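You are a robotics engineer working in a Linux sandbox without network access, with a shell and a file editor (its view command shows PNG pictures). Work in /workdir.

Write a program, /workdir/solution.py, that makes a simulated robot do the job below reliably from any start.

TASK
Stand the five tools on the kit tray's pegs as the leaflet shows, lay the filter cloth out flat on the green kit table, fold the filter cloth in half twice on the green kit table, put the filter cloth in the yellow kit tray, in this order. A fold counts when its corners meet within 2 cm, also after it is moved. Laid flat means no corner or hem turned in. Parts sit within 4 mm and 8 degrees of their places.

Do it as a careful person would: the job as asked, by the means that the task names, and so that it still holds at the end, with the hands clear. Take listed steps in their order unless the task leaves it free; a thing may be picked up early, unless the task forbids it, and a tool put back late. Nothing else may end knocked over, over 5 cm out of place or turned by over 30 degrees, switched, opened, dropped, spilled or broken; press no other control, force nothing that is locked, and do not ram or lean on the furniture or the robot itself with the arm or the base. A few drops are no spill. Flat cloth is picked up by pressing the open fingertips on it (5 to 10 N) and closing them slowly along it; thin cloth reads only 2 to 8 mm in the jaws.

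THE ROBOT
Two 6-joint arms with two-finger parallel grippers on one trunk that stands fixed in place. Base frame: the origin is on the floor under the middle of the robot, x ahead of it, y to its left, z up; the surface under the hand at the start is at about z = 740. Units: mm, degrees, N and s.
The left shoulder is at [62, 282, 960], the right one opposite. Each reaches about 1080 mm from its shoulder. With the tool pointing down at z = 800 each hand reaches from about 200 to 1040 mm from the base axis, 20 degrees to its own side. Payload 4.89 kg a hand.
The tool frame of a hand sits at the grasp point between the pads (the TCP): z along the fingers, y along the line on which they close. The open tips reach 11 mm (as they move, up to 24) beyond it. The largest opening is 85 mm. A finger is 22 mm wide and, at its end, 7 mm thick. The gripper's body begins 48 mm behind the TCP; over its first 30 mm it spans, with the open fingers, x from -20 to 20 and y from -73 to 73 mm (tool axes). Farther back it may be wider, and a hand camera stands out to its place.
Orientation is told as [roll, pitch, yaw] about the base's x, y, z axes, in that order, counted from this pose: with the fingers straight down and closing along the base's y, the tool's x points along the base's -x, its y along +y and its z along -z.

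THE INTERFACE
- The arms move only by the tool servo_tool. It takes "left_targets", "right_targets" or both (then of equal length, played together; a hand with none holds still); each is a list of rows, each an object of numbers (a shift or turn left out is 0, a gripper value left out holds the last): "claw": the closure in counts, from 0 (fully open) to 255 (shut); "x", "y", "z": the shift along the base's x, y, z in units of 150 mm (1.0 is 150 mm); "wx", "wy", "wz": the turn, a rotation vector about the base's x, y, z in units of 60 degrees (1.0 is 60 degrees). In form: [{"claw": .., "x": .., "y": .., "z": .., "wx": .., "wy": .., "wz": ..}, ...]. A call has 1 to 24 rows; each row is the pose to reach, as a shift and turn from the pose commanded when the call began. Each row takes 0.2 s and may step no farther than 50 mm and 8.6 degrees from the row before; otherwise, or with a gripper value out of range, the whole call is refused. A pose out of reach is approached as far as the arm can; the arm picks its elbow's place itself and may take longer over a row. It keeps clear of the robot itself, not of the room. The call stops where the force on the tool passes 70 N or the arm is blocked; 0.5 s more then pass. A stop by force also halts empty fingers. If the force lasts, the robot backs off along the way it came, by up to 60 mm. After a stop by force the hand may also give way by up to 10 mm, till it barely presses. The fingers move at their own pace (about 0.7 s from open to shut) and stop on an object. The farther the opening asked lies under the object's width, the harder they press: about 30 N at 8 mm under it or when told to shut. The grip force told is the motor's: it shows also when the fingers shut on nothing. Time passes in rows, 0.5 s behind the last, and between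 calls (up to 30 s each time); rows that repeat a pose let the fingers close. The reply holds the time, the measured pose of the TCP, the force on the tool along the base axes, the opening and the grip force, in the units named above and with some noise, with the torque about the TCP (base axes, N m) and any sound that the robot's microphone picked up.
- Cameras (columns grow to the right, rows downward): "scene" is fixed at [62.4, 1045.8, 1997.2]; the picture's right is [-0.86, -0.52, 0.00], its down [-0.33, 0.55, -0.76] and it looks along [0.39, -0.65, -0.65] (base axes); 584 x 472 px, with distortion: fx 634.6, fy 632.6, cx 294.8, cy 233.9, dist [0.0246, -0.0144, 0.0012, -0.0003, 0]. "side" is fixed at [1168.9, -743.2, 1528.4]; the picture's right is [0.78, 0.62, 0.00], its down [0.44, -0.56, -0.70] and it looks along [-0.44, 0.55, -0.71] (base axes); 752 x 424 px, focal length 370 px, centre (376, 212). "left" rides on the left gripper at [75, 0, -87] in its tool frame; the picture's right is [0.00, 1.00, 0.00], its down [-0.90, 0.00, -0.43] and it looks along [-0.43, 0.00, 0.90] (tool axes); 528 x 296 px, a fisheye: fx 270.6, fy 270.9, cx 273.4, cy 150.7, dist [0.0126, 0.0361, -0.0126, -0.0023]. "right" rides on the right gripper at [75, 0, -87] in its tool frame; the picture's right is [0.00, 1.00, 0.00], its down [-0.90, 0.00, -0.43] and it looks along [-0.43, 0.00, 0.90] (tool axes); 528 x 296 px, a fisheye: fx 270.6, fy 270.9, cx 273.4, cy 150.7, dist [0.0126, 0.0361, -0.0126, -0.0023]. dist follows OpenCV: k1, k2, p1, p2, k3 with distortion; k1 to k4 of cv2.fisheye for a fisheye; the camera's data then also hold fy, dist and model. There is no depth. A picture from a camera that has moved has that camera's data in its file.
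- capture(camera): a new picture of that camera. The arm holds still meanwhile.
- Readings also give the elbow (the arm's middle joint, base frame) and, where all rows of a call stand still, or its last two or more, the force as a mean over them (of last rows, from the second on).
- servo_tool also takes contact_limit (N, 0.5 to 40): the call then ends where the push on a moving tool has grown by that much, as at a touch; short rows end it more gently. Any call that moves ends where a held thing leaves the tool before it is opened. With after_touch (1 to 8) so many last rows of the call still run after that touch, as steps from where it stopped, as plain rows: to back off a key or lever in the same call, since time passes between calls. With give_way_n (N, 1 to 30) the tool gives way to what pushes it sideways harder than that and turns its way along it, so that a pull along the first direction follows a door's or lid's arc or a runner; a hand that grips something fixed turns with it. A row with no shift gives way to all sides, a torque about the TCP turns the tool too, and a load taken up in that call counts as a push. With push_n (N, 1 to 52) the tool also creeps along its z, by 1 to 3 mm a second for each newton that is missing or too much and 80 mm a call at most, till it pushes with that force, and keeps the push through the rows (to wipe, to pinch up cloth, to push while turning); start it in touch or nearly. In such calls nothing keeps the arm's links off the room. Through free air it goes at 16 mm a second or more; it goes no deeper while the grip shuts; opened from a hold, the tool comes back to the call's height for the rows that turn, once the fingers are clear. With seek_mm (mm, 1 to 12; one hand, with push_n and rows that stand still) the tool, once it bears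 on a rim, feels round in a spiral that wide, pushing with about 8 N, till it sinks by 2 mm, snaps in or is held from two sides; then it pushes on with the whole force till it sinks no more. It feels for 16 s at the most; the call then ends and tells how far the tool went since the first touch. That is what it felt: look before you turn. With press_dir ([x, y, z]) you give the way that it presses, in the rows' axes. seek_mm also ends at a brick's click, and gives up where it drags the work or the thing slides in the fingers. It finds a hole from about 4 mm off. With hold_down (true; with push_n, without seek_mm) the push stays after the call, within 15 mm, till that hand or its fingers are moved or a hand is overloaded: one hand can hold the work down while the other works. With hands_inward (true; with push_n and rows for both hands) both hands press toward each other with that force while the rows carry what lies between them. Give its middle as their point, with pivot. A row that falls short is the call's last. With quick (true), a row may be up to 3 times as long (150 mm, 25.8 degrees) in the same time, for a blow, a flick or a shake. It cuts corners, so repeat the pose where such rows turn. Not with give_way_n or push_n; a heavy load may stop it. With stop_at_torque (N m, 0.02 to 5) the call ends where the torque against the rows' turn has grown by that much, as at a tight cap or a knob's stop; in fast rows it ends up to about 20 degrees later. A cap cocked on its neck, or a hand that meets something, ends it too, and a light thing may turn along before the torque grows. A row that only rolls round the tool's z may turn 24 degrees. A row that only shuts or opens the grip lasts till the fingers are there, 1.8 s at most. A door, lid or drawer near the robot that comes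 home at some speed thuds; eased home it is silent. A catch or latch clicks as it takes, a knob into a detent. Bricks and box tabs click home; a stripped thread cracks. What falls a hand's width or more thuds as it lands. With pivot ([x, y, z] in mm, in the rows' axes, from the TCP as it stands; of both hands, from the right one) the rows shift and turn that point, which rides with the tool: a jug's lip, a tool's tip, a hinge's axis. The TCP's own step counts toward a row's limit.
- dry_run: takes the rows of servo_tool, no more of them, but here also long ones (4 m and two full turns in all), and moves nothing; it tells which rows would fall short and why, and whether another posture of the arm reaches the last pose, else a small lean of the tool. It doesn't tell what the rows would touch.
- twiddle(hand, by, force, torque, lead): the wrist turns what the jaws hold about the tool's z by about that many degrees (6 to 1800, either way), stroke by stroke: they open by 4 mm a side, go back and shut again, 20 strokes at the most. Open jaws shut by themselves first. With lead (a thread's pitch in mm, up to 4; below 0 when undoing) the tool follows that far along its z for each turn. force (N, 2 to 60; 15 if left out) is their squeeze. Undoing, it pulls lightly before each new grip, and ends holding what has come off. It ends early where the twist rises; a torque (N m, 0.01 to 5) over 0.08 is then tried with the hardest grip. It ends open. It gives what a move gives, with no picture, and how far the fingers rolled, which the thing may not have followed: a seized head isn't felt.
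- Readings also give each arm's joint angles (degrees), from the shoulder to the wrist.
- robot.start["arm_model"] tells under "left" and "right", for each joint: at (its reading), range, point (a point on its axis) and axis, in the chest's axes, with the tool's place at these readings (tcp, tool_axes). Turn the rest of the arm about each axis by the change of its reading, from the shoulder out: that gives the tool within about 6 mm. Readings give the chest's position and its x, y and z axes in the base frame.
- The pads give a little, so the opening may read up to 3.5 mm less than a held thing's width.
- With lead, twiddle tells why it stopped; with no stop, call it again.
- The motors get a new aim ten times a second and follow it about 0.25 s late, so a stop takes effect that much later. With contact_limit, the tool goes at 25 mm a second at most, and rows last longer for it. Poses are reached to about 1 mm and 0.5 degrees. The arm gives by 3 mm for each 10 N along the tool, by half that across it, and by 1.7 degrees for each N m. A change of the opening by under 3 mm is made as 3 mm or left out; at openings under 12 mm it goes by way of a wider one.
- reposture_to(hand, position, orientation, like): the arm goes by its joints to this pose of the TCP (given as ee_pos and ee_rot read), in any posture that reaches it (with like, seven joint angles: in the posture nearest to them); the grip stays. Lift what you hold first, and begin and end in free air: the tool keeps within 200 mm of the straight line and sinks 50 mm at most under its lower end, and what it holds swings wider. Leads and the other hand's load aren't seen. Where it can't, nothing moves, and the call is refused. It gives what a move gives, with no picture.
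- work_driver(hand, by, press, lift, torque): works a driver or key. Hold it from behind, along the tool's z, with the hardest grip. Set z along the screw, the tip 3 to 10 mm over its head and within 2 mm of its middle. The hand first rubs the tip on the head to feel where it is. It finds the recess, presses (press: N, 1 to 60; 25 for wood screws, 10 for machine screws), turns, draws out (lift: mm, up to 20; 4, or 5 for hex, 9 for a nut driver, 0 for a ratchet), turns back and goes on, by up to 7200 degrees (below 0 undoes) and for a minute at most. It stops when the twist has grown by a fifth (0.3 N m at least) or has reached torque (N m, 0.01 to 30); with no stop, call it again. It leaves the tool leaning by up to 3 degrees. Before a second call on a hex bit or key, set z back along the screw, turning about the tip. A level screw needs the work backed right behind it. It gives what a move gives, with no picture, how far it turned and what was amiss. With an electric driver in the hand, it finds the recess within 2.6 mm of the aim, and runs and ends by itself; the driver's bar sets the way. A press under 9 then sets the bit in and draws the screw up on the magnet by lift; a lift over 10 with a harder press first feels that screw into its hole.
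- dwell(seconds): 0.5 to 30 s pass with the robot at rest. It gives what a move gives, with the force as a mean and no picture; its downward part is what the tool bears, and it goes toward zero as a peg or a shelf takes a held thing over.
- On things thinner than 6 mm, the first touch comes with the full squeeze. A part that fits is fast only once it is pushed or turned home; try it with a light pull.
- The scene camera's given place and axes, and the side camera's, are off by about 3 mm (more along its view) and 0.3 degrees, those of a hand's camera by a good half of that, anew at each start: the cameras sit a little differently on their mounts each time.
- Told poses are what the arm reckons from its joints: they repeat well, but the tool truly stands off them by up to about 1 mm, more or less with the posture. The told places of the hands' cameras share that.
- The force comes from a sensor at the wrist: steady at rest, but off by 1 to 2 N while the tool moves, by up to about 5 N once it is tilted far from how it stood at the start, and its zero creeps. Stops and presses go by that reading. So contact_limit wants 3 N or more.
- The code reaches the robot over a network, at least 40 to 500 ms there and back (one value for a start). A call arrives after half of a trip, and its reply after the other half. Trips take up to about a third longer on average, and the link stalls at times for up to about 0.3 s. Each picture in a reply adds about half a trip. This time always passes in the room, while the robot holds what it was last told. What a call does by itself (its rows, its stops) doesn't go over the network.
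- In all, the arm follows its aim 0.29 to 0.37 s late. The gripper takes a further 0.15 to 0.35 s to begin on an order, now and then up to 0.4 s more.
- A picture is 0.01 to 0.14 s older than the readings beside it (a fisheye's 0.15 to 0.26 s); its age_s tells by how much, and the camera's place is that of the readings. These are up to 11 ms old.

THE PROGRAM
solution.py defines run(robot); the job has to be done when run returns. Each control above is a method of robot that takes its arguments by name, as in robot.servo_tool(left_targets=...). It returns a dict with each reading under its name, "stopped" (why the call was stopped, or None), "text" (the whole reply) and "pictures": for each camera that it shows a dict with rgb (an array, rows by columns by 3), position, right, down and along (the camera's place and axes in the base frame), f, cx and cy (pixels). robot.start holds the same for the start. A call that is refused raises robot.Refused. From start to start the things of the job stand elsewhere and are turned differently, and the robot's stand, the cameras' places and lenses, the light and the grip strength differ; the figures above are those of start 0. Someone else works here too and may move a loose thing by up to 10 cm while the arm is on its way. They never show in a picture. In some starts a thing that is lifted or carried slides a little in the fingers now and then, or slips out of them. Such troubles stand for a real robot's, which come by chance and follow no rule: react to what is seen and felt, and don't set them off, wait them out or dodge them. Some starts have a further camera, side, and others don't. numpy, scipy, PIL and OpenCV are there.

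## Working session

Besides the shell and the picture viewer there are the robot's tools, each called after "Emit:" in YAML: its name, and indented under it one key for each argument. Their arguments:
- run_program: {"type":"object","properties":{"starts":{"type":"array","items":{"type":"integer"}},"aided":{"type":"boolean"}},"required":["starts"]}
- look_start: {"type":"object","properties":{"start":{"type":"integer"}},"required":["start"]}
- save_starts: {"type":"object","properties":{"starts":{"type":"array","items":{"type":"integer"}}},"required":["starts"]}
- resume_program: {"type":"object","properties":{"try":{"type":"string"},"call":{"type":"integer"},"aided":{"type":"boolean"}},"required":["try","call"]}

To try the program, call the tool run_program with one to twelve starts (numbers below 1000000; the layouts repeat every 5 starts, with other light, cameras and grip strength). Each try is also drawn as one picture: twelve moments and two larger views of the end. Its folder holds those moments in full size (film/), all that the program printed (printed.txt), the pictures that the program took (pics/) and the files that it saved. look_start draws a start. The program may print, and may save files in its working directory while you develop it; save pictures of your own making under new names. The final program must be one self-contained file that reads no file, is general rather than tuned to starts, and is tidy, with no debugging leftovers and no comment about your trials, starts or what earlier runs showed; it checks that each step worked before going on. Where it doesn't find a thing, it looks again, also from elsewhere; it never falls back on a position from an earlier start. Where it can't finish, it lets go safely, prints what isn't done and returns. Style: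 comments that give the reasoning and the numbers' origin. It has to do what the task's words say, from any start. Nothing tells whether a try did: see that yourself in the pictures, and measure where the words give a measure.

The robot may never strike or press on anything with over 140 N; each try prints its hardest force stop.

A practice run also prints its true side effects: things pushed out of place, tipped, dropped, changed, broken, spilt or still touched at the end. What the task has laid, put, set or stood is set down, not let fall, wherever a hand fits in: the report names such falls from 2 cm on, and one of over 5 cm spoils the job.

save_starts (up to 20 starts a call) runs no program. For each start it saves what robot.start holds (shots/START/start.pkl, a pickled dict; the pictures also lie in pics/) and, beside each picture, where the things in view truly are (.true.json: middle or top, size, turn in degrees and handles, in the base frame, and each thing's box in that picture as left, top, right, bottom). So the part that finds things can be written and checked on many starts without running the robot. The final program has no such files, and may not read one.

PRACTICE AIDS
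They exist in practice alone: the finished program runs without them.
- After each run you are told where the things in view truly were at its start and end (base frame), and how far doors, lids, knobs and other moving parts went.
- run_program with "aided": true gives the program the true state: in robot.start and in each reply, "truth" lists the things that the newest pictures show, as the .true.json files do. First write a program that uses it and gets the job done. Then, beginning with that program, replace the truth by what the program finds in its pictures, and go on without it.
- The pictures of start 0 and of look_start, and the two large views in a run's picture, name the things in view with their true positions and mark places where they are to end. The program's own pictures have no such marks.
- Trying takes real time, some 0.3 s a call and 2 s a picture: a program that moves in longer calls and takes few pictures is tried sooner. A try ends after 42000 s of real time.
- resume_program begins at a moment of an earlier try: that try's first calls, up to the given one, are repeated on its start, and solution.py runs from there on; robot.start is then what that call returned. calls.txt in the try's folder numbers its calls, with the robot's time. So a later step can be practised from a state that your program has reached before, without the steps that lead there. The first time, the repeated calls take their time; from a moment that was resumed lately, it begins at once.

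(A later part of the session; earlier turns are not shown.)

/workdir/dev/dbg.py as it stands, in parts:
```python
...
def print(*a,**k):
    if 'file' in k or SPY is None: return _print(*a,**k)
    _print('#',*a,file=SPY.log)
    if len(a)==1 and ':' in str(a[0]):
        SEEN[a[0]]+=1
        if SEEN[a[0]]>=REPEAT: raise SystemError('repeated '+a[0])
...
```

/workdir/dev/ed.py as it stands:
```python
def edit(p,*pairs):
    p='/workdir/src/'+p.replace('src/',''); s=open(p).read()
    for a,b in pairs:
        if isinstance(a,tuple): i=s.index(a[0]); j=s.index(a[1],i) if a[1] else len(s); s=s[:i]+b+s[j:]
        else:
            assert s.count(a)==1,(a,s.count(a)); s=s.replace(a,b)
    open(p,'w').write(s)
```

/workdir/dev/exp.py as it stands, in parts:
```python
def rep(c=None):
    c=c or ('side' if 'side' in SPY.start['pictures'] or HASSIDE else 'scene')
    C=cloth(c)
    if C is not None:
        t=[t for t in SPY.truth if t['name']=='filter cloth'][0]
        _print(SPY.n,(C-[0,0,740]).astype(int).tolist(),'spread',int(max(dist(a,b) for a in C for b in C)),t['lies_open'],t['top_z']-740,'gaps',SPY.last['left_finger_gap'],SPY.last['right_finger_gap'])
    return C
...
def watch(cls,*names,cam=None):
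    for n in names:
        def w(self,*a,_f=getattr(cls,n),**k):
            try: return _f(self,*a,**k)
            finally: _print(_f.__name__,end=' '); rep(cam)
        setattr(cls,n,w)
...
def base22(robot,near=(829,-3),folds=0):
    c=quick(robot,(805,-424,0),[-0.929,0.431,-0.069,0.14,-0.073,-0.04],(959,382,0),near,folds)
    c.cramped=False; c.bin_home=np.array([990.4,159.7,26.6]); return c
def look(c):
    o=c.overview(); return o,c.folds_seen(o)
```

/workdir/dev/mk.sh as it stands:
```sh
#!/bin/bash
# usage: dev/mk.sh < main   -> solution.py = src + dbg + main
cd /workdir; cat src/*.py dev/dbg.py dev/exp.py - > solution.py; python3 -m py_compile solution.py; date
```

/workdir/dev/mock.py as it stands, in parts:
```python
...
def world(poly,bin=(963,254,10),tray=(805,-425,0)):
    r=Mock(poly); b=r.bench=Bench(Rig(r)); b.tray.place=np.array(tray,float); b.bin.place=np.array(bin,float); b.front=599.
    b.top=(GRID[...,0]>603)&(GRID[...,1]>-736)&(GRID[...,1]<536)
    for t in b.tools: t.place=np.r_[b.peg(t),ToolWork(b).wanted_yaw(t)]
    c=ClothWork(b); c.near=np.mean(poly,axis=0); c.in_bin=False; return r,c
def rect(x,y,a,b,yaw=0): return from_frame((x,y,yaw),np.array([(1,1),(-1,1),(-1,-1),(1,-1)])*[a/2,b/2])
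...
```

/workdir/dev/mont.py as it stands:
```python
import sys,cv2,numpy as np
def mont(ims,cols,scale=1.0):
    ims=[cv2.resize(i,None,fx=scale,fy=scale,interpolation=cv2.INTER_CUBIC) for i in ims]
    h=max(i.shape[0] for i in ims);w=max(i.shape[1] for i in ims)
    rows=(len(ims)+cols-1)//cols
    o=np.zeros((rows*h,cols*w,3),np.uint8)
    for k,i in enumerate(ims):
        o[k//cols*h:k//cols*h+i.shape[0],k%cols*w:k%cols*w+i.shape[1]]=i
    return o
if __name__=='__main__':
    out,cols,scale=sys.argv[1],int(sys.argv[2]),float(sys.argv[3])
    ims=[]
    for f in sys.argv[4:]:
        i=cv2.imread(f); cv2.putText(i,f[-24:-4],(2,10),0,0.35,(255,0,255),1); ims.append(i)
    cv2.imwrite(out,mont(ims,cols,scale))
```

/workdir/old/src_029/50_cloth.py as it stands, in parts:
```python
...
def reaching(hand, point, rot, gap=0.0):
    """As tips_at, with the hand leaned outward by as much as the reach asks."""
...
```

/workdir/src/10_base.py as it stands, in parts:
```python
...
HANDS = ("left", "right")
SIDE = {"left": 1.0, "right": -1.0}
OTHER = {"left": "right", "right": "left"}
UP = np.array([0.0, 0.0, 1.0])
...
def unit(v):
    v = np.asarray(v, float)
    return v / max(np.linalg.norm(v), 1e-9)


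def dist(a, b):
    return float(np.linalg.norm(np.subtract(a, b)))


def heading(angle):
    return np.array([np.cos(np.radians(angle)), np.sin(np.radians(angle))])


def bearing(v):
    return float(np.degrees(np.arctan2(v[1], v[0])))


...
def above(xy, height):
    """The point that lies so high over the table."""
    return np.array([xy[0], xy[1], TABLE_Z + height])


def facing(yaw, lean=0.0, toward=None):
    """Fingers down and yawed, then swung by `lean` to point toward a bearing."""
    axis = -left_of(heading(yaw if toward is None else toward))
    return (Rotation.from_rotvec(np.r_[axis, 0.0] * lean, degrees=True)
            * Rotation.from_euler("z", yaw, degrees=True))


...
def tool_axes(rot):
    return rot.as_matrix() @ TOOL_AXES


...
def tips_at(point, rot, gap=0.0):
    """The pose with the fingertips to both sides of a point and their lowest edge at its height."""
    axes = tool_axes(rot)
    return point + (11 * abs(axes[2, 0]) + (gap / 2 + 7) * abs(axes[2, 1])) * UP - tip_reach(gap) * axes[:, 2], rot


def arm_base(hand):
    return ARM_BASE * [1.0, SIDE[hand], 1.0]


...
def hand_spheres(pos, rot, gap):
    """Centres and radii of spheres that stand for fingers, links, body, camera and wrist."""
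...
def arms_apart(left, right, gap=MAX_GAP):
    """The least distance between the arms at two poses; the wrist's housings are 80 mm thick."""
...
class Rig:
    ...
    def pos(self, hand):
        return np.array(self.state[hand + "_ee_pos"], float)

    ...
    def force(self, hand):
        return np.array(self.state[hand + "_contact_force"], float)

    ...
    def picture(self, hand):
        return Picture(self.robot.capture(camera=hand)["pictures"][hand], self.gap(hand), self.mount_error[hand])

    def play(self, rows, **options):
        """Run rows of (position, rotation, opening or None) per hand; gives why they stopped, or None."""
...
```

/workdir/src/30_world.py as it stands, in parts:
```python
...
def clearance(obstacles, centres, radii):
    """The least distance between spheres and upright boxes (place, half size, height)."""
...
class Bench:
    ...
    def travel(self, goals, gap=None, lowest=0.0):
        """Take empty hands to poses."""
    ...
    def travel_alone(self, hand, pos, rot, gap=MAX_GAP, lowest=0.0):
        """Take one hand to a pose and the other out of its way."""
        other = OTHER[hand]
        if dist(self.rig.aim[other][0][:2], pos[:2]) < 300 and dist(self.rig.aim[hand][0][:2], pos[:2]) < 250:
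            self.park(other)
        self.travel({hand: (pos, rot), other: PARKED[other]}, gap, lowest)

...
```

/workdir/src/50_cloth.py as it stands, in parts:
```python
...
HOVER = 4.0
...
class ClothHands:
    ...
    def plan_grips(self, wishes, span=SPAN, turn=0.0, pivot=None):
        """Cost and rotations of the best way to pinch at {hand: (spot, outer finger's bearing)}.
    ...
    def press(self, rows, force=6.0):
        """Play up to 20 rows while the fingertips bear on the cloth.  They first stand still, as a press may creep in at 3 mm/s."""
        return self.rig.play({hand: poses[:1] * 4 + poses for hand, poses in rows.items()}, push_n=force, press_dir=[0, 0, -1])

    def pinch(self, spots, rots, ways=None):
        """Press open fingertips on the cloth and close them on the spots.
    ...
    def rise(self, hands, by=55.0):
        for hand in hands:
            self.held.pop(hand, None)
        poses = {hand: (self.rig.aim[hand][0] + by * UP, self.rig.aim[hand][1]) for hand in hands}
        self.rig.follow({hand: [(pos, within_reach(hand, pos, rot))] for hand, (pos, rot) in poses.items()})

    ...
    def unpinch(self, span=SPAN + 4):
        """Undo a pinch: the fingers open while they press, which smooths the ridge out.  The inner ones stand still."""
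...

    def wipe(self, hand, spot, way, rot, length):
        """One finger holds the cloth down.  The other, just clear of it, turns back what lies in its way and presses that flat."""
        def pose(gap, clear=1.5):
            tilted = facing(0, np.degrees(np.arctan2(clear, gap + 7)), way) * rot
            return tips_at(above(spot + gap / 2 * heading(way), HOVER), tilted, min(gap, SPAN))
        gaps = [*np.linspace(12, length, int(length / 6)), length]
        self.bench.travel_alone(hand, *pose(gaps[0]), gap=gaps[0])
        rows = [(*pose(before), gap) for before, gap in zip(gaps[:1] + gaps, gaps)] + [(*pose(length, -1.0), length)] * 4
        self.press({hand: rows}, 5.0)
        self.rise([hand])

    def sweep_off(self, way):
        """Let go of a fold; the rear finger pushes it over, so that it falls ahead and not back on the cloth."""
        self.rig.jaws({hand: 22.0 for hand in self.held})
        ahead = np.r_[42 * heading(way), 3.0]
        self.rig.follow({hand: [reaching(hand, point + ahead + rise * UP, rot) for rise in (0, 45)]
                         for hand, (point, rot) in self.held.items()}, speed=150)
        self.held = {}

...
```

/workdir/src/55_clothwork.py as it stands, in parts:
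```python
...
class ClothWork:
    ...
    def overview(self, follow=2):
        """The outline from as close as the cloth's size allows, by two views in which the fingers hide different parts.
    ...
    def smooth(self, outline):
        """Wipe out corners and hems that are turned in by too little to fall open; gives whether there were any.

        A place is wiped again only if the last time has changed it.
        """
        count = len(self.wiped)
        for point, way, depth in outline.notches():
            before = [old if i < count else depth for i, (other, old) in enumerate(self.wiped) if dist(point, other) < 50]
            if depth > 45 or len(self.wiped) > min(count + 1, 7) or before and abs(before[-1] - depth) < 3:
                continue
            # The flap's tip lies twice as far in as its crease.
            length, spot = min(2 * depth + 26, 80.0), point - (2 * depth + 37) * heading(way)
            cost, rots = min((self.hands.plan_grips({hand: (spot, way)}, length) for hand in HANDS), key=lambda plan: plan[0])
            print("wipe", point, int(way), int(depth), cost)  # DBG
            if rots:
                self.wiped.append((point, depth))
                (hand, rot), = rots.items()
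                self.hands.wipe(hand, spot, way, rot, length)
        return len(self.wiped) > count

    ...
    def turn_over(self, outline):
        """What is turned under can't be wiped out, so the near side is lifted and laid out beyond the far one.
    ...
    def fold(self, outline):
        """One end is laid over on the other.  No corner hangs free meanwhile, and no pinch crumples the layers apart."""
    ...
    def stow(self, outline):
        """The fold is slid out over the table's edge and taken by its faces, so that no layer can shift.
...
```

```bash
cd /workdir
cd dev; python3 - <<'E'
from ed import edit
edit('50_cloth.py',(('    def wipe(self','    def sweep_off'),'''    def plan_wipe(self, hold, first, last):
        """The hand that is to hold the cloth down at a spot, its pose, and the other's poses along a stroke; or None.

        The wrists lean apart by as little as they have to.
        """
        obstacles, plans = self.bench.obstacles(), []
        points = np.linspace(first, last, 2 + int(dist(first, last) / 9))
        for holder, lean, more in itertools.product(HANDS, (0, 12, 24), (0, 12, 24, 36)):
            wiper = OTHER[holder]
            try:
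                held = reaching(holder, above(hold, HOVER), facing(-90 * SIDE[holder], more))
                far = max(points, key=lambda point: dist(point, arm_base(wiper)[:2]))
                rot = reaching(wiper, above(far, HOVER + 40), facing(-90 * SIDE[wiper], lean))[1]
            except Beyond:
                continue
            stroke = [tips_at(above(point, HOVER), rot) for point in points]
            apart = min(arms_apart(**{holder: held, wiper: pose}, gap=0.0) for pose in (stroke[0], stroke[-1]))
            room = min(clearance(obstacles, *hand_spheres(*pose, 0.0)) for pose in (held, stroke[0], stroke[-1]))
            if apart > 20 and room > 6:
                plans.append((more + np.degrees(2 * np.arccos(-tool_axes(rot)[2, 2])), holder, held, stroke))
        return min(plans, key=lambda plan: plan[0])[1:] if plans else None

    def wipe(self, holder, held, stroke):
        """One hand holds the cloth down.  The other strokes away from it, which turns back and flattens what is turned in."""
        rig, wiper = self.rig, OTHER[holder]
        self.bench.travel({holder: held, wiper: stroke[0]}, 0.0)
        # At rest in the air, the sensor reads what it is off by.
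        light = np.clip(3.5 + rig.force(wiper)[2], 1.0, 12.0)
        rig.play({holder: [(*held, None)] * 4}, push_n=18.0, press_dir=[0, 0, -1], hold_down=True)
        try:
            self.press({wiper: [(*pose, None) for pose in stroke]}, light)
            self.rise([wiper])
        finally:
            # The first part of the way only takes the press off.
            rig.play({holder: [(rig.pos(holder) + rise * UP, held[1], None) for rise in (30, 60)]})

'''))
edit('55_clothwork.py',(('            # The flap\'s tip lies twice','        return len(self.wiped) > count'),'''            # The flap's tip lies twice as far in as its crease.
            first = point - (2 * depth + 22) * heading(way)
            plan = self.hands.plan_wipe(first - 100 * heading(way), first, point + 4 * heading(way))
            print("wipe", point, int(way), int(depth), plan and plan[0])  # DBG
            if plan:
                self.wiped.append((point, depth))
                self.hands.wipe(*plan)
'''))
E
cat mock.py | head -60; cat m4.py
```

```text
# kinematic mock: cloth is a flat polygon drawn on a green table; catches typos and reach problems
from util import *
import util
from ik import ik,q0,slack,links
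G=Rig.__init__.__globals__
class Mock:
    class Refused(Exception): pass
    def __init__(s,poly):
        s.poly=np.array(poly,float); s.p={h:(PARKED[h][0].copy(),facing(0)) for h in HANDS}; s.g={h:85. for h in HANDS}; s.start=s.state(); s.t=0; s.bench=None; s.v=False; s.q={h:ik(h,*s.p[h],q0(h)) for h in HANDS}
    def state(s):
        d={'stopped':None}
        for h in HANDS: d.update({h+'_ee_pos':s.p[h][0],h+'_ee_rot':s.p[h][1].as_euler('xyz',degrees=True),h+'_finger_gap':max(s.g[h],3.5),h+'_contact_force':[0,0,0],h+'_grasp_force':20*(s.g[h]<4)})
        return d
    def servo_tool(s,**k):
        import sys
        f=sys._getframe(1); n=[]
        while f:
            if f.f_code.co_name not in('play','follow','move','shift'): n.append(f.f_code.co_name)
            f=f.f_back
        P={}
        for h in HANDS:
            o,r=s.p[h]; P[h]=[]
            for row in k.get(h+'_targets',[]):
                q=(o+150*np.array([row[a] for a in 'xyz']),Rotation.from_rotvec([60*row['w'+a] for a in 'xyz'],degrees=True)*r)
                assert dist(q[0],s.p[h][0])<50.01 and np.degrees((q[1]*s.p[h][1].inv()).magnitude())<8.61,n
                s.p[h]=q; s.g[h]=85.2*(1-row['claw']/255) if 'claw' in row else s.g[h]; P[h].append((*q,s.g[h]))
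            if P[h]:
                m=min(reach_margin(h,*q[:2]) for q in P[h]); c=min(clearance(s.bench.obstacles(),*hand_spheres(*q)) for q in P[h])
                if m<0 or c<3 or s.v: print('  ',n[:2],h,'margin %.0f clear %.0f'%(m,c),s.p[h][0]-[0,0,740],s.p[h][1].as_euler('xyz',degrees=True))
        N=max(map(len,P.values())); s.t+=0.2*N+1
        dm=999; sl={h:np.full(6,999.) for h in HANDS}; low=999
        for i in range(N):
            B=[]
            for h in HANDS:
                pose=P[h][i] if P[h] else (*s.p[h],s.g[h]); s.q[h]=ik(h,*pose[:2],s.q[h]); sl[h]=np.minimum(sl[h],slack(h,s.q[h]))
                (a,ra),(b,rb)=hand_spheres(*pose),links(h,s.q[h]); k=ra<44; B.append((np.vstack([a[k],b]),np.r_[ra[k],rb])); low=min(low,clearance(s.bench.obstacles()+[((999,0,0),np.array([400.,1000]),0)],b,rb))
            (a,ra),(b,rb)=B; dm=min(dm,(np.linalg.norm(a[:,None]-b,axis=-1)-ra[:,None]-rb).min())
        if s.v or dm<25 or low<20 or min(map(min,sl.values()))<4: print('       arms apart %d links clear %d'%(dm,low),*['%s j%d %d'%(h,sl[h].argmin()+1,sl[h].min()) for h in HANDS],n[:2],*[s.q[h].astype(int) for h in HANDS])
        return s.state()
    def capture(s,camera):
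        pos,rot=s.p[camera]; A=tool_axes(rot); ax=CAMERA_AXES@A.T
        d=dict(rgb=np.zeros((296,528,3),np.uint8),position=pos+A@CAMERA_IN_TOOL,right=ax[0],down=ax[1],along=ax[2],f=270.,cx=273,cy=150,dist=[0,0,0,0],model='fisheye')
        p=Picture(d,0); xy=p.on_level(np.stack(np.meshgrid(np.arange(528),np.arange(296)),-1),0); im=d['rgb']; im[:]=(130,120,110); im[xy[...,0]>603]=TABLE_RGB
        m=cv2.fillPoly(np.zeros((2000,2000),np.uint8),[np.round(s.poly+[0,1000]).astype(np.int32)],1); ij=np.clip(np.round(xy+[0,1000]),0,1999).astype(int)
        for b,c in((s.bench.tray,(240,200,40)),(s.bench.bin,(20,90,200))):
            for h in (0,b.height/2,b.height): im[box_distance(b.place,b.half,p.on_level(np.stack(np.meshgrid(np.arange(528),np.arange(296)),-1),h))<0]=c
        im[m[ij[...,1],ij[...,0]]>0]=(210,195,170)
        return {'pictures':{camera:d}}
def world(poly,bin=(963,254,10),tray=(805,-425,0)):
    r=Mock(poly); b=r.bench=Bench(Rig(r)); b.tray.place=np.array(tray,float); b.bin.place=np.array(bin,float); b.front=599.
    b.top=(GRID[...,0]>603)&(GRID[...,1]>-736)&(GRID[...,1]<536)
    for t in b.tools: t.place=np.r_[b.peg(t),ToolWork(b).wanted_yaw(t)]
    c=ClothWork(b); c.near=np.mean(poly,axis=0); c.in_bin=False; return r,c
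def rect(x,y,a,b,yaw=0): return from_frame((x,y,yaw),np.array([(1,1),(-1,1),(-1,-1),(1,-1)])*[a/2,b/2])
if __name__=='__main__':
  for bin in ((963,254,10),(932,172,1)):
    for name,poly,folds in (('dogear',[(788+175,-150+146-30),(788+175-30,-150+146),*rect(788,-150,349,291)[1:]],0),('over',rect(750,-130,349,291,8),0),('half',rect(740,100,160,340,10),0),('tri',[(620,0),(640,380),(800,150)],0),
        ('flat',rect(788,-150,349,291),0),('flat2',rect(759,-105,291,349),0),('once',rect(764,-150,172,292),1),('once2',rect(760,-110,292,172),1),('twice',rect(692,-120,143,172),2)):
        r,c=world(poly,bin); c.folds=folds; print('==',name)
        if folds==1:
from mock import *
bin=(960,375,0)
for name,poly,folds in (('dogearfar',[(797+176,-27+146-30),(797+176-30,-27+146),*rect(797,-27,352,293)[1:]],0),('farside',rect(833,-26,284,306),0),('over',rect(740,-27,352,293,5),0),('overL',rect(730,-27,293,352,-5),0),('half',rect(740,-60,160,300,10),0),('tri',[(620,-200),(640,130),(800,-50)],0),('triover',[(540,0),(880,130),(880,-170)],0),
    ('flat',rect(797,-27,352,293),0),('flat2',rect(768,-27,293,352),0),('once',rect(764,-27,172,292),1),('once2',rect(760,-27,292,172),1)):
    r,c=world(poly,bin); c.folds=folds; c.cramped=False; print('==',name)
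    if folds==1:
        def f(*a,rise=c.hands.rise): r.poly=rect(719,-108,292,172); rise(*a)
        c.hands.rise=f
    for i in range(1+(name=='dogearfar')): c.advance()
    print('t',int(r.t))
# which sides of an open cloth can be held
for poly in (rect(797,-27,352,293),rect(768,-27,293,352),rect(810,-27,352,293,6)):
    r,c=world(poly,bin); o=c.overview()
    for first,last,fl in o.sides():
        out=bearing(last.point-first.point)-90
        for way in (0,180):
            if abs(wrap(way-out))<105:
                corners=dict(zip(HANDS if way else HANDS[::-1],((first,-1),(last,1))))
                print(int(wrap(out)),way,int(dist(first.point,last.point)),'%.0f'%c.plan_corners(corners,wrap(way-out))[0])
```

```bash
cd /workdir/dev; cat > m6.py <<'E'
from mock import *
bin=(960,380,0)
for poly in (rect(797,-27,352,293),rect(768,10,293,352),rect(829,-3,293,352,-8)):
    r,c=world(poly,bin); c.cramped=False; mid=poly.mean(axis=0)
    for i in range(4):
        for point,way,depth in ((poly[i],bearing(unit(poly[i]-poly[i-1])+unit(poly[i]-poly[(i+1)%4])),34),((poly[i]+poly[i-1])/2,bearing((poly[i]+poly[i-1])/2-mid),24)):
            c.overview()
            first = point - (2 * depth + 22) * heading(way); t=time.time()
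            plan = c.hands.plan_wipe(first - 100 * heading(way), first, point + 4 * heading(way))
            print(point.astype(int),int(way),plan and (plan[0],[int(np.degrees(np.arccos(-tool_axes(p[1])[2,2]))) for p in (plan[1],plan[2][0])]),'%.2f'%(time.time()-t))
            if plan:
                try: c.hands.wipe(*plan)
                except Trouble as e: print('TROUBLE',e)
E
sed -i 's/^from mock import \*/from mock import *\nimport time/' m6.py; head -12 util.py; python3 m6.py
```

```text
import sys,glob,json,os,cv2,numpy as np
sys.path.insert(0,'/workdir/dev')
from mont import mont
def lib():
    g={}
    exec(compile(''.join(open(f).read() for f in sorted(glob.glob('/workdir/src/*.py'))),'lib','exec'),g); return g
globals().update({k:v for k,v in lib().items() if k[0]!='_'})
def rundir(n): return glob.glob('/workdir/runs/%03d_*'%n)[0]
def load(f,gap=85.2):
    d=json.load(open(f[:-4]+'.json')); d['rgb']=cv2.imread(f)[...,::-1]
    try: return Picture(d,gap if ('left' in f or 'right' in f) else None)
    except TypeError: return Picture(d)
[973 119] 45 ('right', [0, 16]) 0.07
[973 -27] 0 ('left', [36, 23]) 0.06
TROUBLE the arms would touch each other
[621 119] 135 ('right', [11, 0]) 0.04
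[797 119] 90 ('right', [11, 0]) 0.05
[ 621 -173] -135 ('left', [11, 0]) 0.04
[621 -27] 180 ('left', [36, 11]) 0.04
TROUBLE the arms would touch each other
[ 973 -173] -45 ('left', [11, 7]) 0.06
[ 797 -173] -90 ('left', [11, 0]) 0.04
[914 186] 45 ('right', [11, 0]) 0.06
[914  10] 0 ('right', [36, 14]) 0.05
TROUBLE the arms would touch each other
[621 186] 135 ('right', [11, 0]) 0.04
[768 186] 90 ('right', [11, 0]) 0.04
[ 621 -166] -135 ('left', [11, 0]) 0.05
[621  10] 180 ('left', [36, 11]) 0.04
TROUBLE the arms would touch each other
[ 914 -166] -45 ('left', [11, 0]) 0.06
[ 768 -166] -90 ('left', [11, 0]) 0.05
[998 150] 37 ('right', [0, 19]) 0.06
[974 -23] -7 ('left', [23, 23]) 0.06
[708 191] 127 ('right', [11, 0]) 0.04
[853 171] 82 ('right', [11, 0]) 0.06
[ 659 -156] -143 ('left', [11, 0]) 0.05
[683  17] 172 ('right', [36, 0]) 0.05
[ 949 -197] -53 None 0.07
[ 804 -177] -98 ('left', [11, 0]) 0.06
```

```bash
cd /workdir/dev; python3 - <<'E'
from ed import edit
edit('50_cloth.py',(('    def plan_wipe(self','    def wipe(self'),'''    def plan_wipe(self, first, last):
        """The hand that is to hold the cloth down behind a stroke, its pose, and the other's poses along that; or None.

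        The wrists lean apart, and the hold lies off the stroke's line, by as little as they have to.
        """
        obstacles, way = self.bench.obstacles(), unit(last - first)
        points = np.linspace(first, last, 2 + int(dist(first, last) / 9))
        choices = itertools.product(HANDS, (0, 50), (0, 12, 24), (0, 12, 24), (90, 0))
        for holder, aside, more, lean, yaw in sorted(choices, key=lambda c: c[1] / 2 + c[2] + 2 * c[3] - c[4] / 9):
            wiper = OTHER[holder]
            try:
                held = reaching(holder, above(first - 130 * way + (0, SIDE[holder] * aside), HOVER), facing(-90 * SIDE[holder], more))
                far = max(points, key=lambda point: dist(point, arm_base(wiper)[:2]))
                rot = reaching(wiper, above(far, HOVER + 40), facing(-yaw * SIDE[wiper], lean, -90 * SIDE[wiper]))[1]
            except Beyond:
                continue
            stroke = [tips_at(above(point, HOVER), rot) for point in points]
            # Either hand comes down and goes up beside the other.
            apart = min(arms_apart(**{holder: (held[0] + rise * UP, held[1]), wiper: (pos - rise * UP, rot)}, gap=0.0)
                        for pos, _ in (stroke[0], stroke[-1]) for rise in (-30, 0, 30))
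            if apart > 20 and min(clearance(obstacles, *hand_spheres(*pose, 0.0)) for pose in (held, stroke[0], stroke[-1])) > 6:
                return holder, held, stroke
        return None

'''))
edit('55_clothwork.py',('''            first = point - (2 * depth + 22) * heading(way)
            plan = self.hands.plan_wipe(first - 100 * heading(way), first, point + 4 * heading(way))
''','''            plan = self.hands.plan_wipe(point - (2 * depth + 22) * heading(way), point + 4 * heading(way))
'''))
E
sed -i 's/plan_wipe(first - 100 \* heading(way), first,/plan_wipe(first,/' m6.py; python3 m6.py
```

```text
[973 119] 45 ('right', [0, 11]) 0.01
[973 -27] 0 ('left', [11, 19]) 0.06
[621 119] 135 ('right', [0, 0]) 0.01
[797 119] 90 ('right', [0, 0]) 0.01
[ 621 -173] -135 ('left', [0, 0]) 0.00
[621 -27] 180 ('left', [23, 0]) 0.03
[ 973 -173] -45 ('left', [0, 7]) 0.00
[ 797 -173] -90 ('left', [0, 0]) 0.00
[914 186] 45 ('right', [0, 0]) 0.01
       arms apart 24 links clear 95 left j3 48 right j3 21 ['travel', 'wipe'] [ 11  61  51 112  89 -78] [ 23  59  55 115  89 -66]
       arms apart 24 links clear 95 left j3 49 right j2 52 ['wipe', '<module>'] [ 11  61  51 112  89 -78] [ 23  59  55 115  89 -66]
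       arms apart 24 links clear 66 left j3 32 right j2 52 ['press', 'wipe'] [  6  69  34 104  89 -83] [ 23  59  55 115  89 -66]
[914  10] 0 ('left', [11, 9]) 0.05
[621 186] 135 ('right', [0, 0]) 0.00
[768 186] 90 ('right', [0, 0]) 0.01
[ 621 -166] -135 ('left', [0, 0]) 0.00
[621  10] 180 ('left', [23, 0]) 0.03
[ 914 -166] -45 ('left', [0, 0]) 0.00
[ 768 -166] -90 ('left', [0, 0]) 0.00
[998 150] 37 ('right', [11, 15]) 0.02
[974 -23] -7 ('left', [23, 19]) 0.03
       arms apart 24 links clear 88 left j3 56 right j3 25 ['travel', 'wipe'] [ 13  54  70 130  66 -75] [ 16  66  49 135  87 -72]
       arms apart 24 links clear 88 left j2 57 right j2 45 ['wipe', '<module>'] [ 13  54  70 130  66 -75] [ 16  66  49 135  87 -72]
       arms apart 24 links clear 74 left j2 57 right j3 17 ['press', 'wipe'] [ 13  54  70 130  66 -75] [ 14  80  19 119  87 -74]
[708 191] 127 ('right', [0, 0]) 0.01
[853 171] 82 ('right', [0, 0]) 0.01
[ 659 -156] -143 ('left', [0, 0]) 0.00
[683  17] 172 ('right', [23, 0]) 0.03
[ 949 -197] -53 ('left', [0, 1]) 0.01
[ 804 -177] -98 ('left', [0, 0]) 0.00
```

```bash
cd /workdir; dev/mk.sh <<'E'
LIMIT=1500
def ear():
    C=rep(); i=int(np.argmin(np.linalg.norm(C[:,:2]-(600,220),axis=1))); k=(C[i-1]+C[(i+1)%4]-C[(i+2)%4])
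    print('ear inward %.0f z %.0f'%(dist(k[:2],C[i,:2]),C[i,2]-740)); return C[i],k[:2],bearing(k[:2]-C[(i+2)%4,:2])
def run(robot):
    c=base22(robot); H=c.hands; rig=c.rig
    o,ok=look(c); c.turn_over(o); o,ok=look(c); c.smooth(o); t,k,way=ear(); rig.picture('left')
    if t[2]>748:
        H.wipe(*H.plan_wipe(k-60*heading(135),k+8*heading(135))); t,k,way=ear()
    if t[2]>748:
        out=heading(135); _,rots=H.plan_grips({'left':(k-44*out,135)})
        c.bench.travel_alone('left',*tips_at(above(k-24*out,60),rots['left'],40),gap=40.)
        H.pinch({'left':k-44*out},rots,{'left':135}); ear(); H.unpinch(56); t,k,way=ear()
    watch(ClothHands,'slide','take_edge','lead','sweep_off')
    o,ok=look(c); c.fold(o)
    o,ok=look(c); c.fold(o)
    o,ok=look(c); c.stow(o)
    o,ok=look(c)
E
```

```text
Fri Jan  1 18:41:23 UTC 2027
```

Emit:
resume_program:
  try: "053_start22"
  call: 310
  aided: true

```text
start 22: the program crashed; ended at 782 s after 41 calls; force stops 0; side effects: wk bin was pushed out of place; picture: runs/059_start22/film.png
truly, at the start (base frame, mm): crevice tool middle [762.0, 348.0, 807.0], turned -93.0 degrees; blower cone middle [653.0, 300.0, 792.0], turned -72.0 degrees; dusting brush middle [761.0, 243.0, 778.0], turned -100.0 degrees; stepped adaptor middle [681.0, 186.0, 781.0], turned -104.0 degrees; upholstery tool middle [722.0, 104.0, 777.0], turned -66.0 degrees; filter cloth middle [941.0, 236.0, 777.0], its own corners [[895.0, 232.0, 764.0], [898.0, 140.0, 768.0], [1014.0, 299.0, 787.0], [921.0, 351.0, 744.0]], 18% lying open; green kit table top [965.0, -100.0, 740.0], turned -90.0 degrees; yellow kit tray top [762.0, -425.0, 744.0], turned -90.0 degrees; kit tray middle [805.0, -425.0, 755.0], turned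 -90.0 degrees
truly, at the end (base frame, mm): crevice tool middle [918.0, -324.0, 811.0], turned -90.0 degrees; blower cone middle [917.0, -368.0, 796.0], turned -48.0 degrees; dusting brush middle [917.0, -423.0, 782.0], turned -53.0 degrees; stepped adaptor middle [917.0, -477.0, 785.0], turned -89.0 degrees; upholstery tool middle [917.0, -522.0, 781.0], turned -88.0 degrees; filter cloth middle [771.0, 44.0, 743.0], its own corners [[908.0, 222.0, 741.0], [686.0, 189.0, 765.0], [614.0, -116.0, 741.0], [904.0, -133.0, 741.0]], 90% lying open; green kit table top [965.0, -100.0, 740.0], turned -90.0 degrees; yellow kit tray top [762.0, -424.0, 744.0], turned -90.0 degrees; kit tray middle [804.0, -424.0, 755.0], turned -90.0 degrees; cloth bin middle [958.0, 378.0, 762.0], turned -90.0 degrees
30 [[903, 220, 1], [655, 198, 24], [620, -127, 1], [910, -133, 1]] spread 447 0.92 24.0 gaps 0.0 0.0
37 [[908, 222, 1], [686, 189, 25], [614, -116, 1], [904, -133, 1]] spread 447 0.9 25.0 gaps 0.0 0.0
Traceback (most recent call last):
  File "solution.py", line 2302, in run
    H.pinch({'left':k-44*out},rots,{'left':135}); ear(); H.unpinch(56); t,k,way=ear()
    ~~~~~~~^^^^^^^^^^^^^^^^^^^^^^^^^^^^^^^^^^^^^
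  File "solution.py", line 1495, in pinch
    raise Trouble(stopped or "the pinch has missed the cloth")
<run_path>.Trouble: the pinch has missed the cloth
```

```bash
cd /workdir; sed -n '28,$p' runs/059*/log.txt | cut -c1-220; cd dev; cat show.py | head -30; python3 show.py 59 22 7,8,9,10 2 750
```

```text
# wipe [625. 201.] 144 33 right
25 t755/109 wipe<smooth L [698.5,149.4,28.2] [0,0,-90] F[0,0,0] g0.0/29 R [805.4,74.8,27.7] [0,0,90] F[0,0,1] g0.0/29
26 t756/113 wipe<smooth R [806.3,75.6,25.4] [0,0,90] F[-1,-1,18] g0.0/29
27 t760/130 press<wipe L [623.3,202.5,25.4] [0,0,-90] F[4,-3,2] g0.0/29
28 t761/134 rise<wipe L [621.9,203.6,78.5] [0,0,-90] F[0,0,-1] g0.0/29
29 t763/137 wipe<smooth R [805.3,75.2,75.8] [0,0,90] F[1,-1,0] g0.0/29
30 PIC 6 scene cloth<rep [[903,220,1],[655,198,24],[620,-127,1],[910,-133,1]] 0.92 24.0
# ear inward 50 z 24
31 PIC 7 left  [[903,220,1],[655,198,24],[620,-127,1],[910,-133,1]] 0.92 24.0
32 t764/141 wipe L [655.5,183.3,27.6] [0,0,-90] F[0,0,0] g0.0/29 R [747.6,92.2,27.9] [0,0,90] F[0,0,0] g0.0/29
33 t766/145 wipe R [748.2,92.7,25.4] [0,0,90] F[-1,-1,18] g0.0/28
34 t769/158 press<wipe L [607.2,231.8,23.7] [0,0,-90] F[0,-1,2] g0.0/29
35 t770/161 rise<wipe L [606.2,232.0,77.7] [0,0,-90] F[0,0,-1] g0.0/29
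36 t772/164 wipe R [747.2,91.8,75.3] [0,0,90] F[0,-1,0] g0.0/28
37 PIC 8 scene cloth<rep [[908,222,1],[686,189,25],[614,-116,1],[904,-133,1]] 0.9 25.0
# ear inward 84 z 25
38 t775/168 park R [599.8,-519.9,250.2] [0,0,0] F[0,0,1] g0.0/29
39 t777/170  L [635.0,221.6,81.8] [0,0,-135] F[-1,0,0] g39.9/0
40 t778/170 pinch L [635.3,222.3,26.0] [0,0,-135] F[-1,-1,0] g39.9/0
41 t782/173 press<pinch L [647.9,208.8,23.7] [0,0,-135] F[-4,4,8] g0.0/30
from util import *
# show.py run start idxlist [cols] [width]
run=int(sys.argv[1]) if sys.argv[1]!='last' else int(sorted(glob.glob('/workdir/runs/*'))[-1].split('/')[-1][:3])
a=sys.argv[2:]+[None]*5
S=shots(run,None if a[0] in(None,'-') else a[0]); cols,w=int(a[2] or 3),int(a[3] or 440)
idx=range(len(S)) if a[1] in(None,'-') else [i for t in a[1].split(',') for i in (range(int(t.split(':')[0]),min(len(S),int(t.split(':')[1])+1)) if ':' in t else [int(t)])]
ims=[]
for k in idx:
    i=cv2.imread(S.files[k]); s=min(w/i.shape[1],w*0.565/i.shape[0]); i=cv2.resize(i,None,fx=s,fy=s,interpolation=cv2.INTER_AREA if s<1 else cv2.INTER_CUBIC)
    cv2.putText(i,'%d %s %s'%(k,S.meta[k]['cam'],S.meta[k]['where']),(2,12),0,0.45,(255,0,255),1); ims.append(i)
cv2.imwrite('/workdir/tmp/a.png',mont(ims,cols))Traceback (most recent call last):
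  File "/workdir/dev/show.py", line 9, in <module>
    i=cv2.imread(S.files[k]); s=min(w/i.shape[1],w*0.565/i.shape[0]); i=cv2.resize(i,None,fx=s,fy=s,interpolation=cv2.INTER_AREA if s<1 else cv2.INTER_CUBIC)
                 ~~~~~~~^^^
IndexError: list index out of range
```

View /workdir/tmp/a.png

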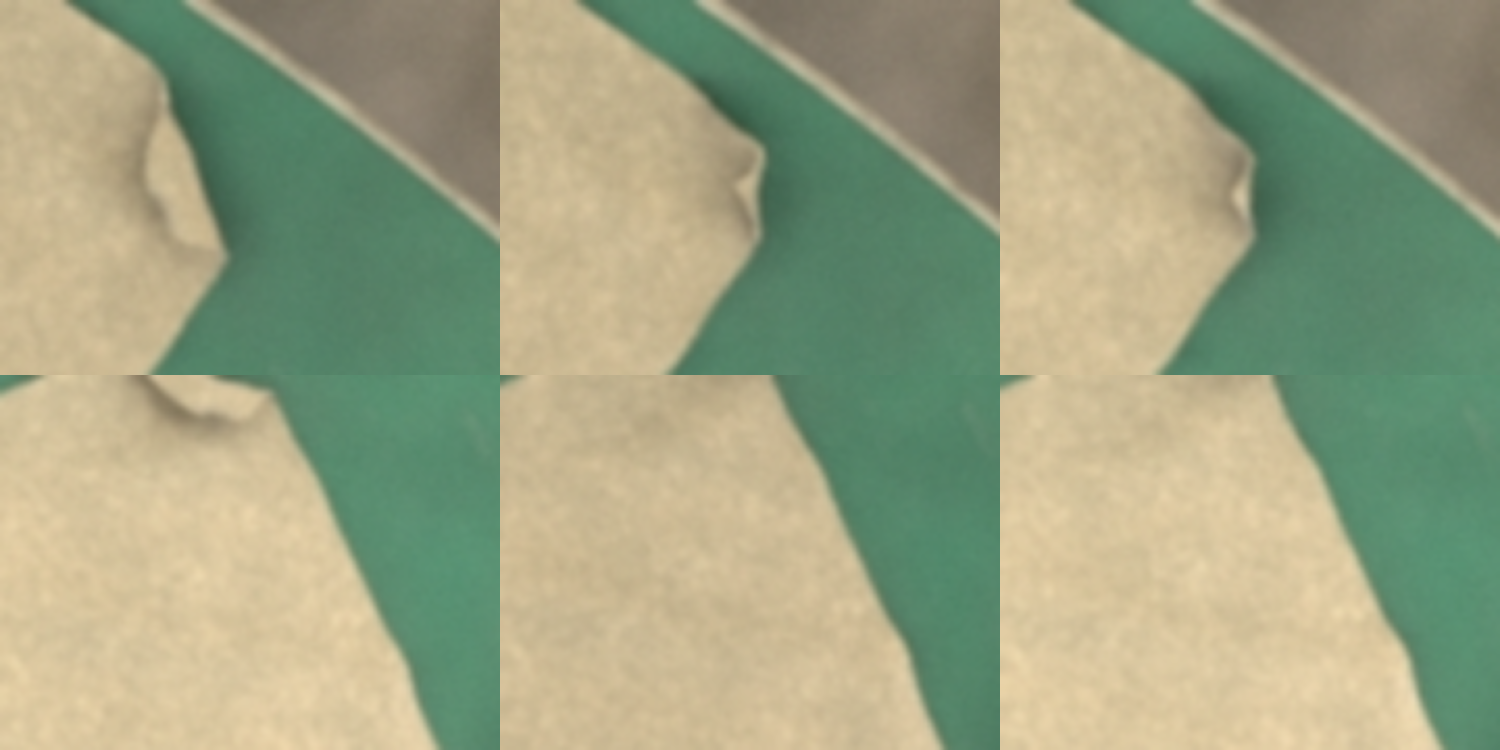

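```bash
cd /workdir; sed -n '20,28p' runs/059*/log.txt | cut -c1-220; cd dev; python3 show.py 59 22 4,5,7,8 2 750; ls ../runs/059_start22/film
```

```text
18 t741/90 lead<turn_over L [898.0,188.8,37.6] [0,-8,-90] F[-1,0,0] g2.0/6 R [898.8,-135.7,35.9] [0,-8,90] F[0,0,1] g2.0/4
19 t742/94 jaws<sweep_off L [897.8,188.8,37.5] [0,-8,-90] F[-1,0,0] g22.1/0 R [898.7,-135.7,35.9] [0,-8,90] F[0,0,1] g22.1/0
20 t744/96 sweep_off<turn_over L [940.2,188.6,85.1] [0,-8,-90] F[0,0,-1] g22.1/0 R [939.7,-135.6,84.0] [-2,-9,90] F[0,-1,0] g22.1/0
21 t748/100 overview<look L [580.3,460.8,249.8] [0,0,0] F[0,0,0] g0.0/29 R [747.2,-68.2,278.9] [0,14,-30] F[-1,1,2] g0.0/29
22 PIC 4 right overview<look [[926,201,1],[664,172,5],[629,-154,1],[920,-151,1]] 0.98 16.0
23 t750/103 overview<look R [746.6,121.9,279.4] [3,-4,30] F[0,-1,1] g0.0/29
24 PIC 5 right overview<look [[926,201,1],[664,172,5],[629,-154,1],[920,-151,1]] 0.98 16.0
# folds 0 excess [4. 3.] fill 0.995 flaws [2346, 70, 70, 98] [773.  23.  90.]
# wipe [625. 201.] 144 33 right
00_694s.png
01_694s.png
02_734s.png
03_734s.png
04_734s.png
05_763s.png
06_763s.png
07_772s.png
08_772s.png
09_772s.png
10_782s.png
11_782s.png
```

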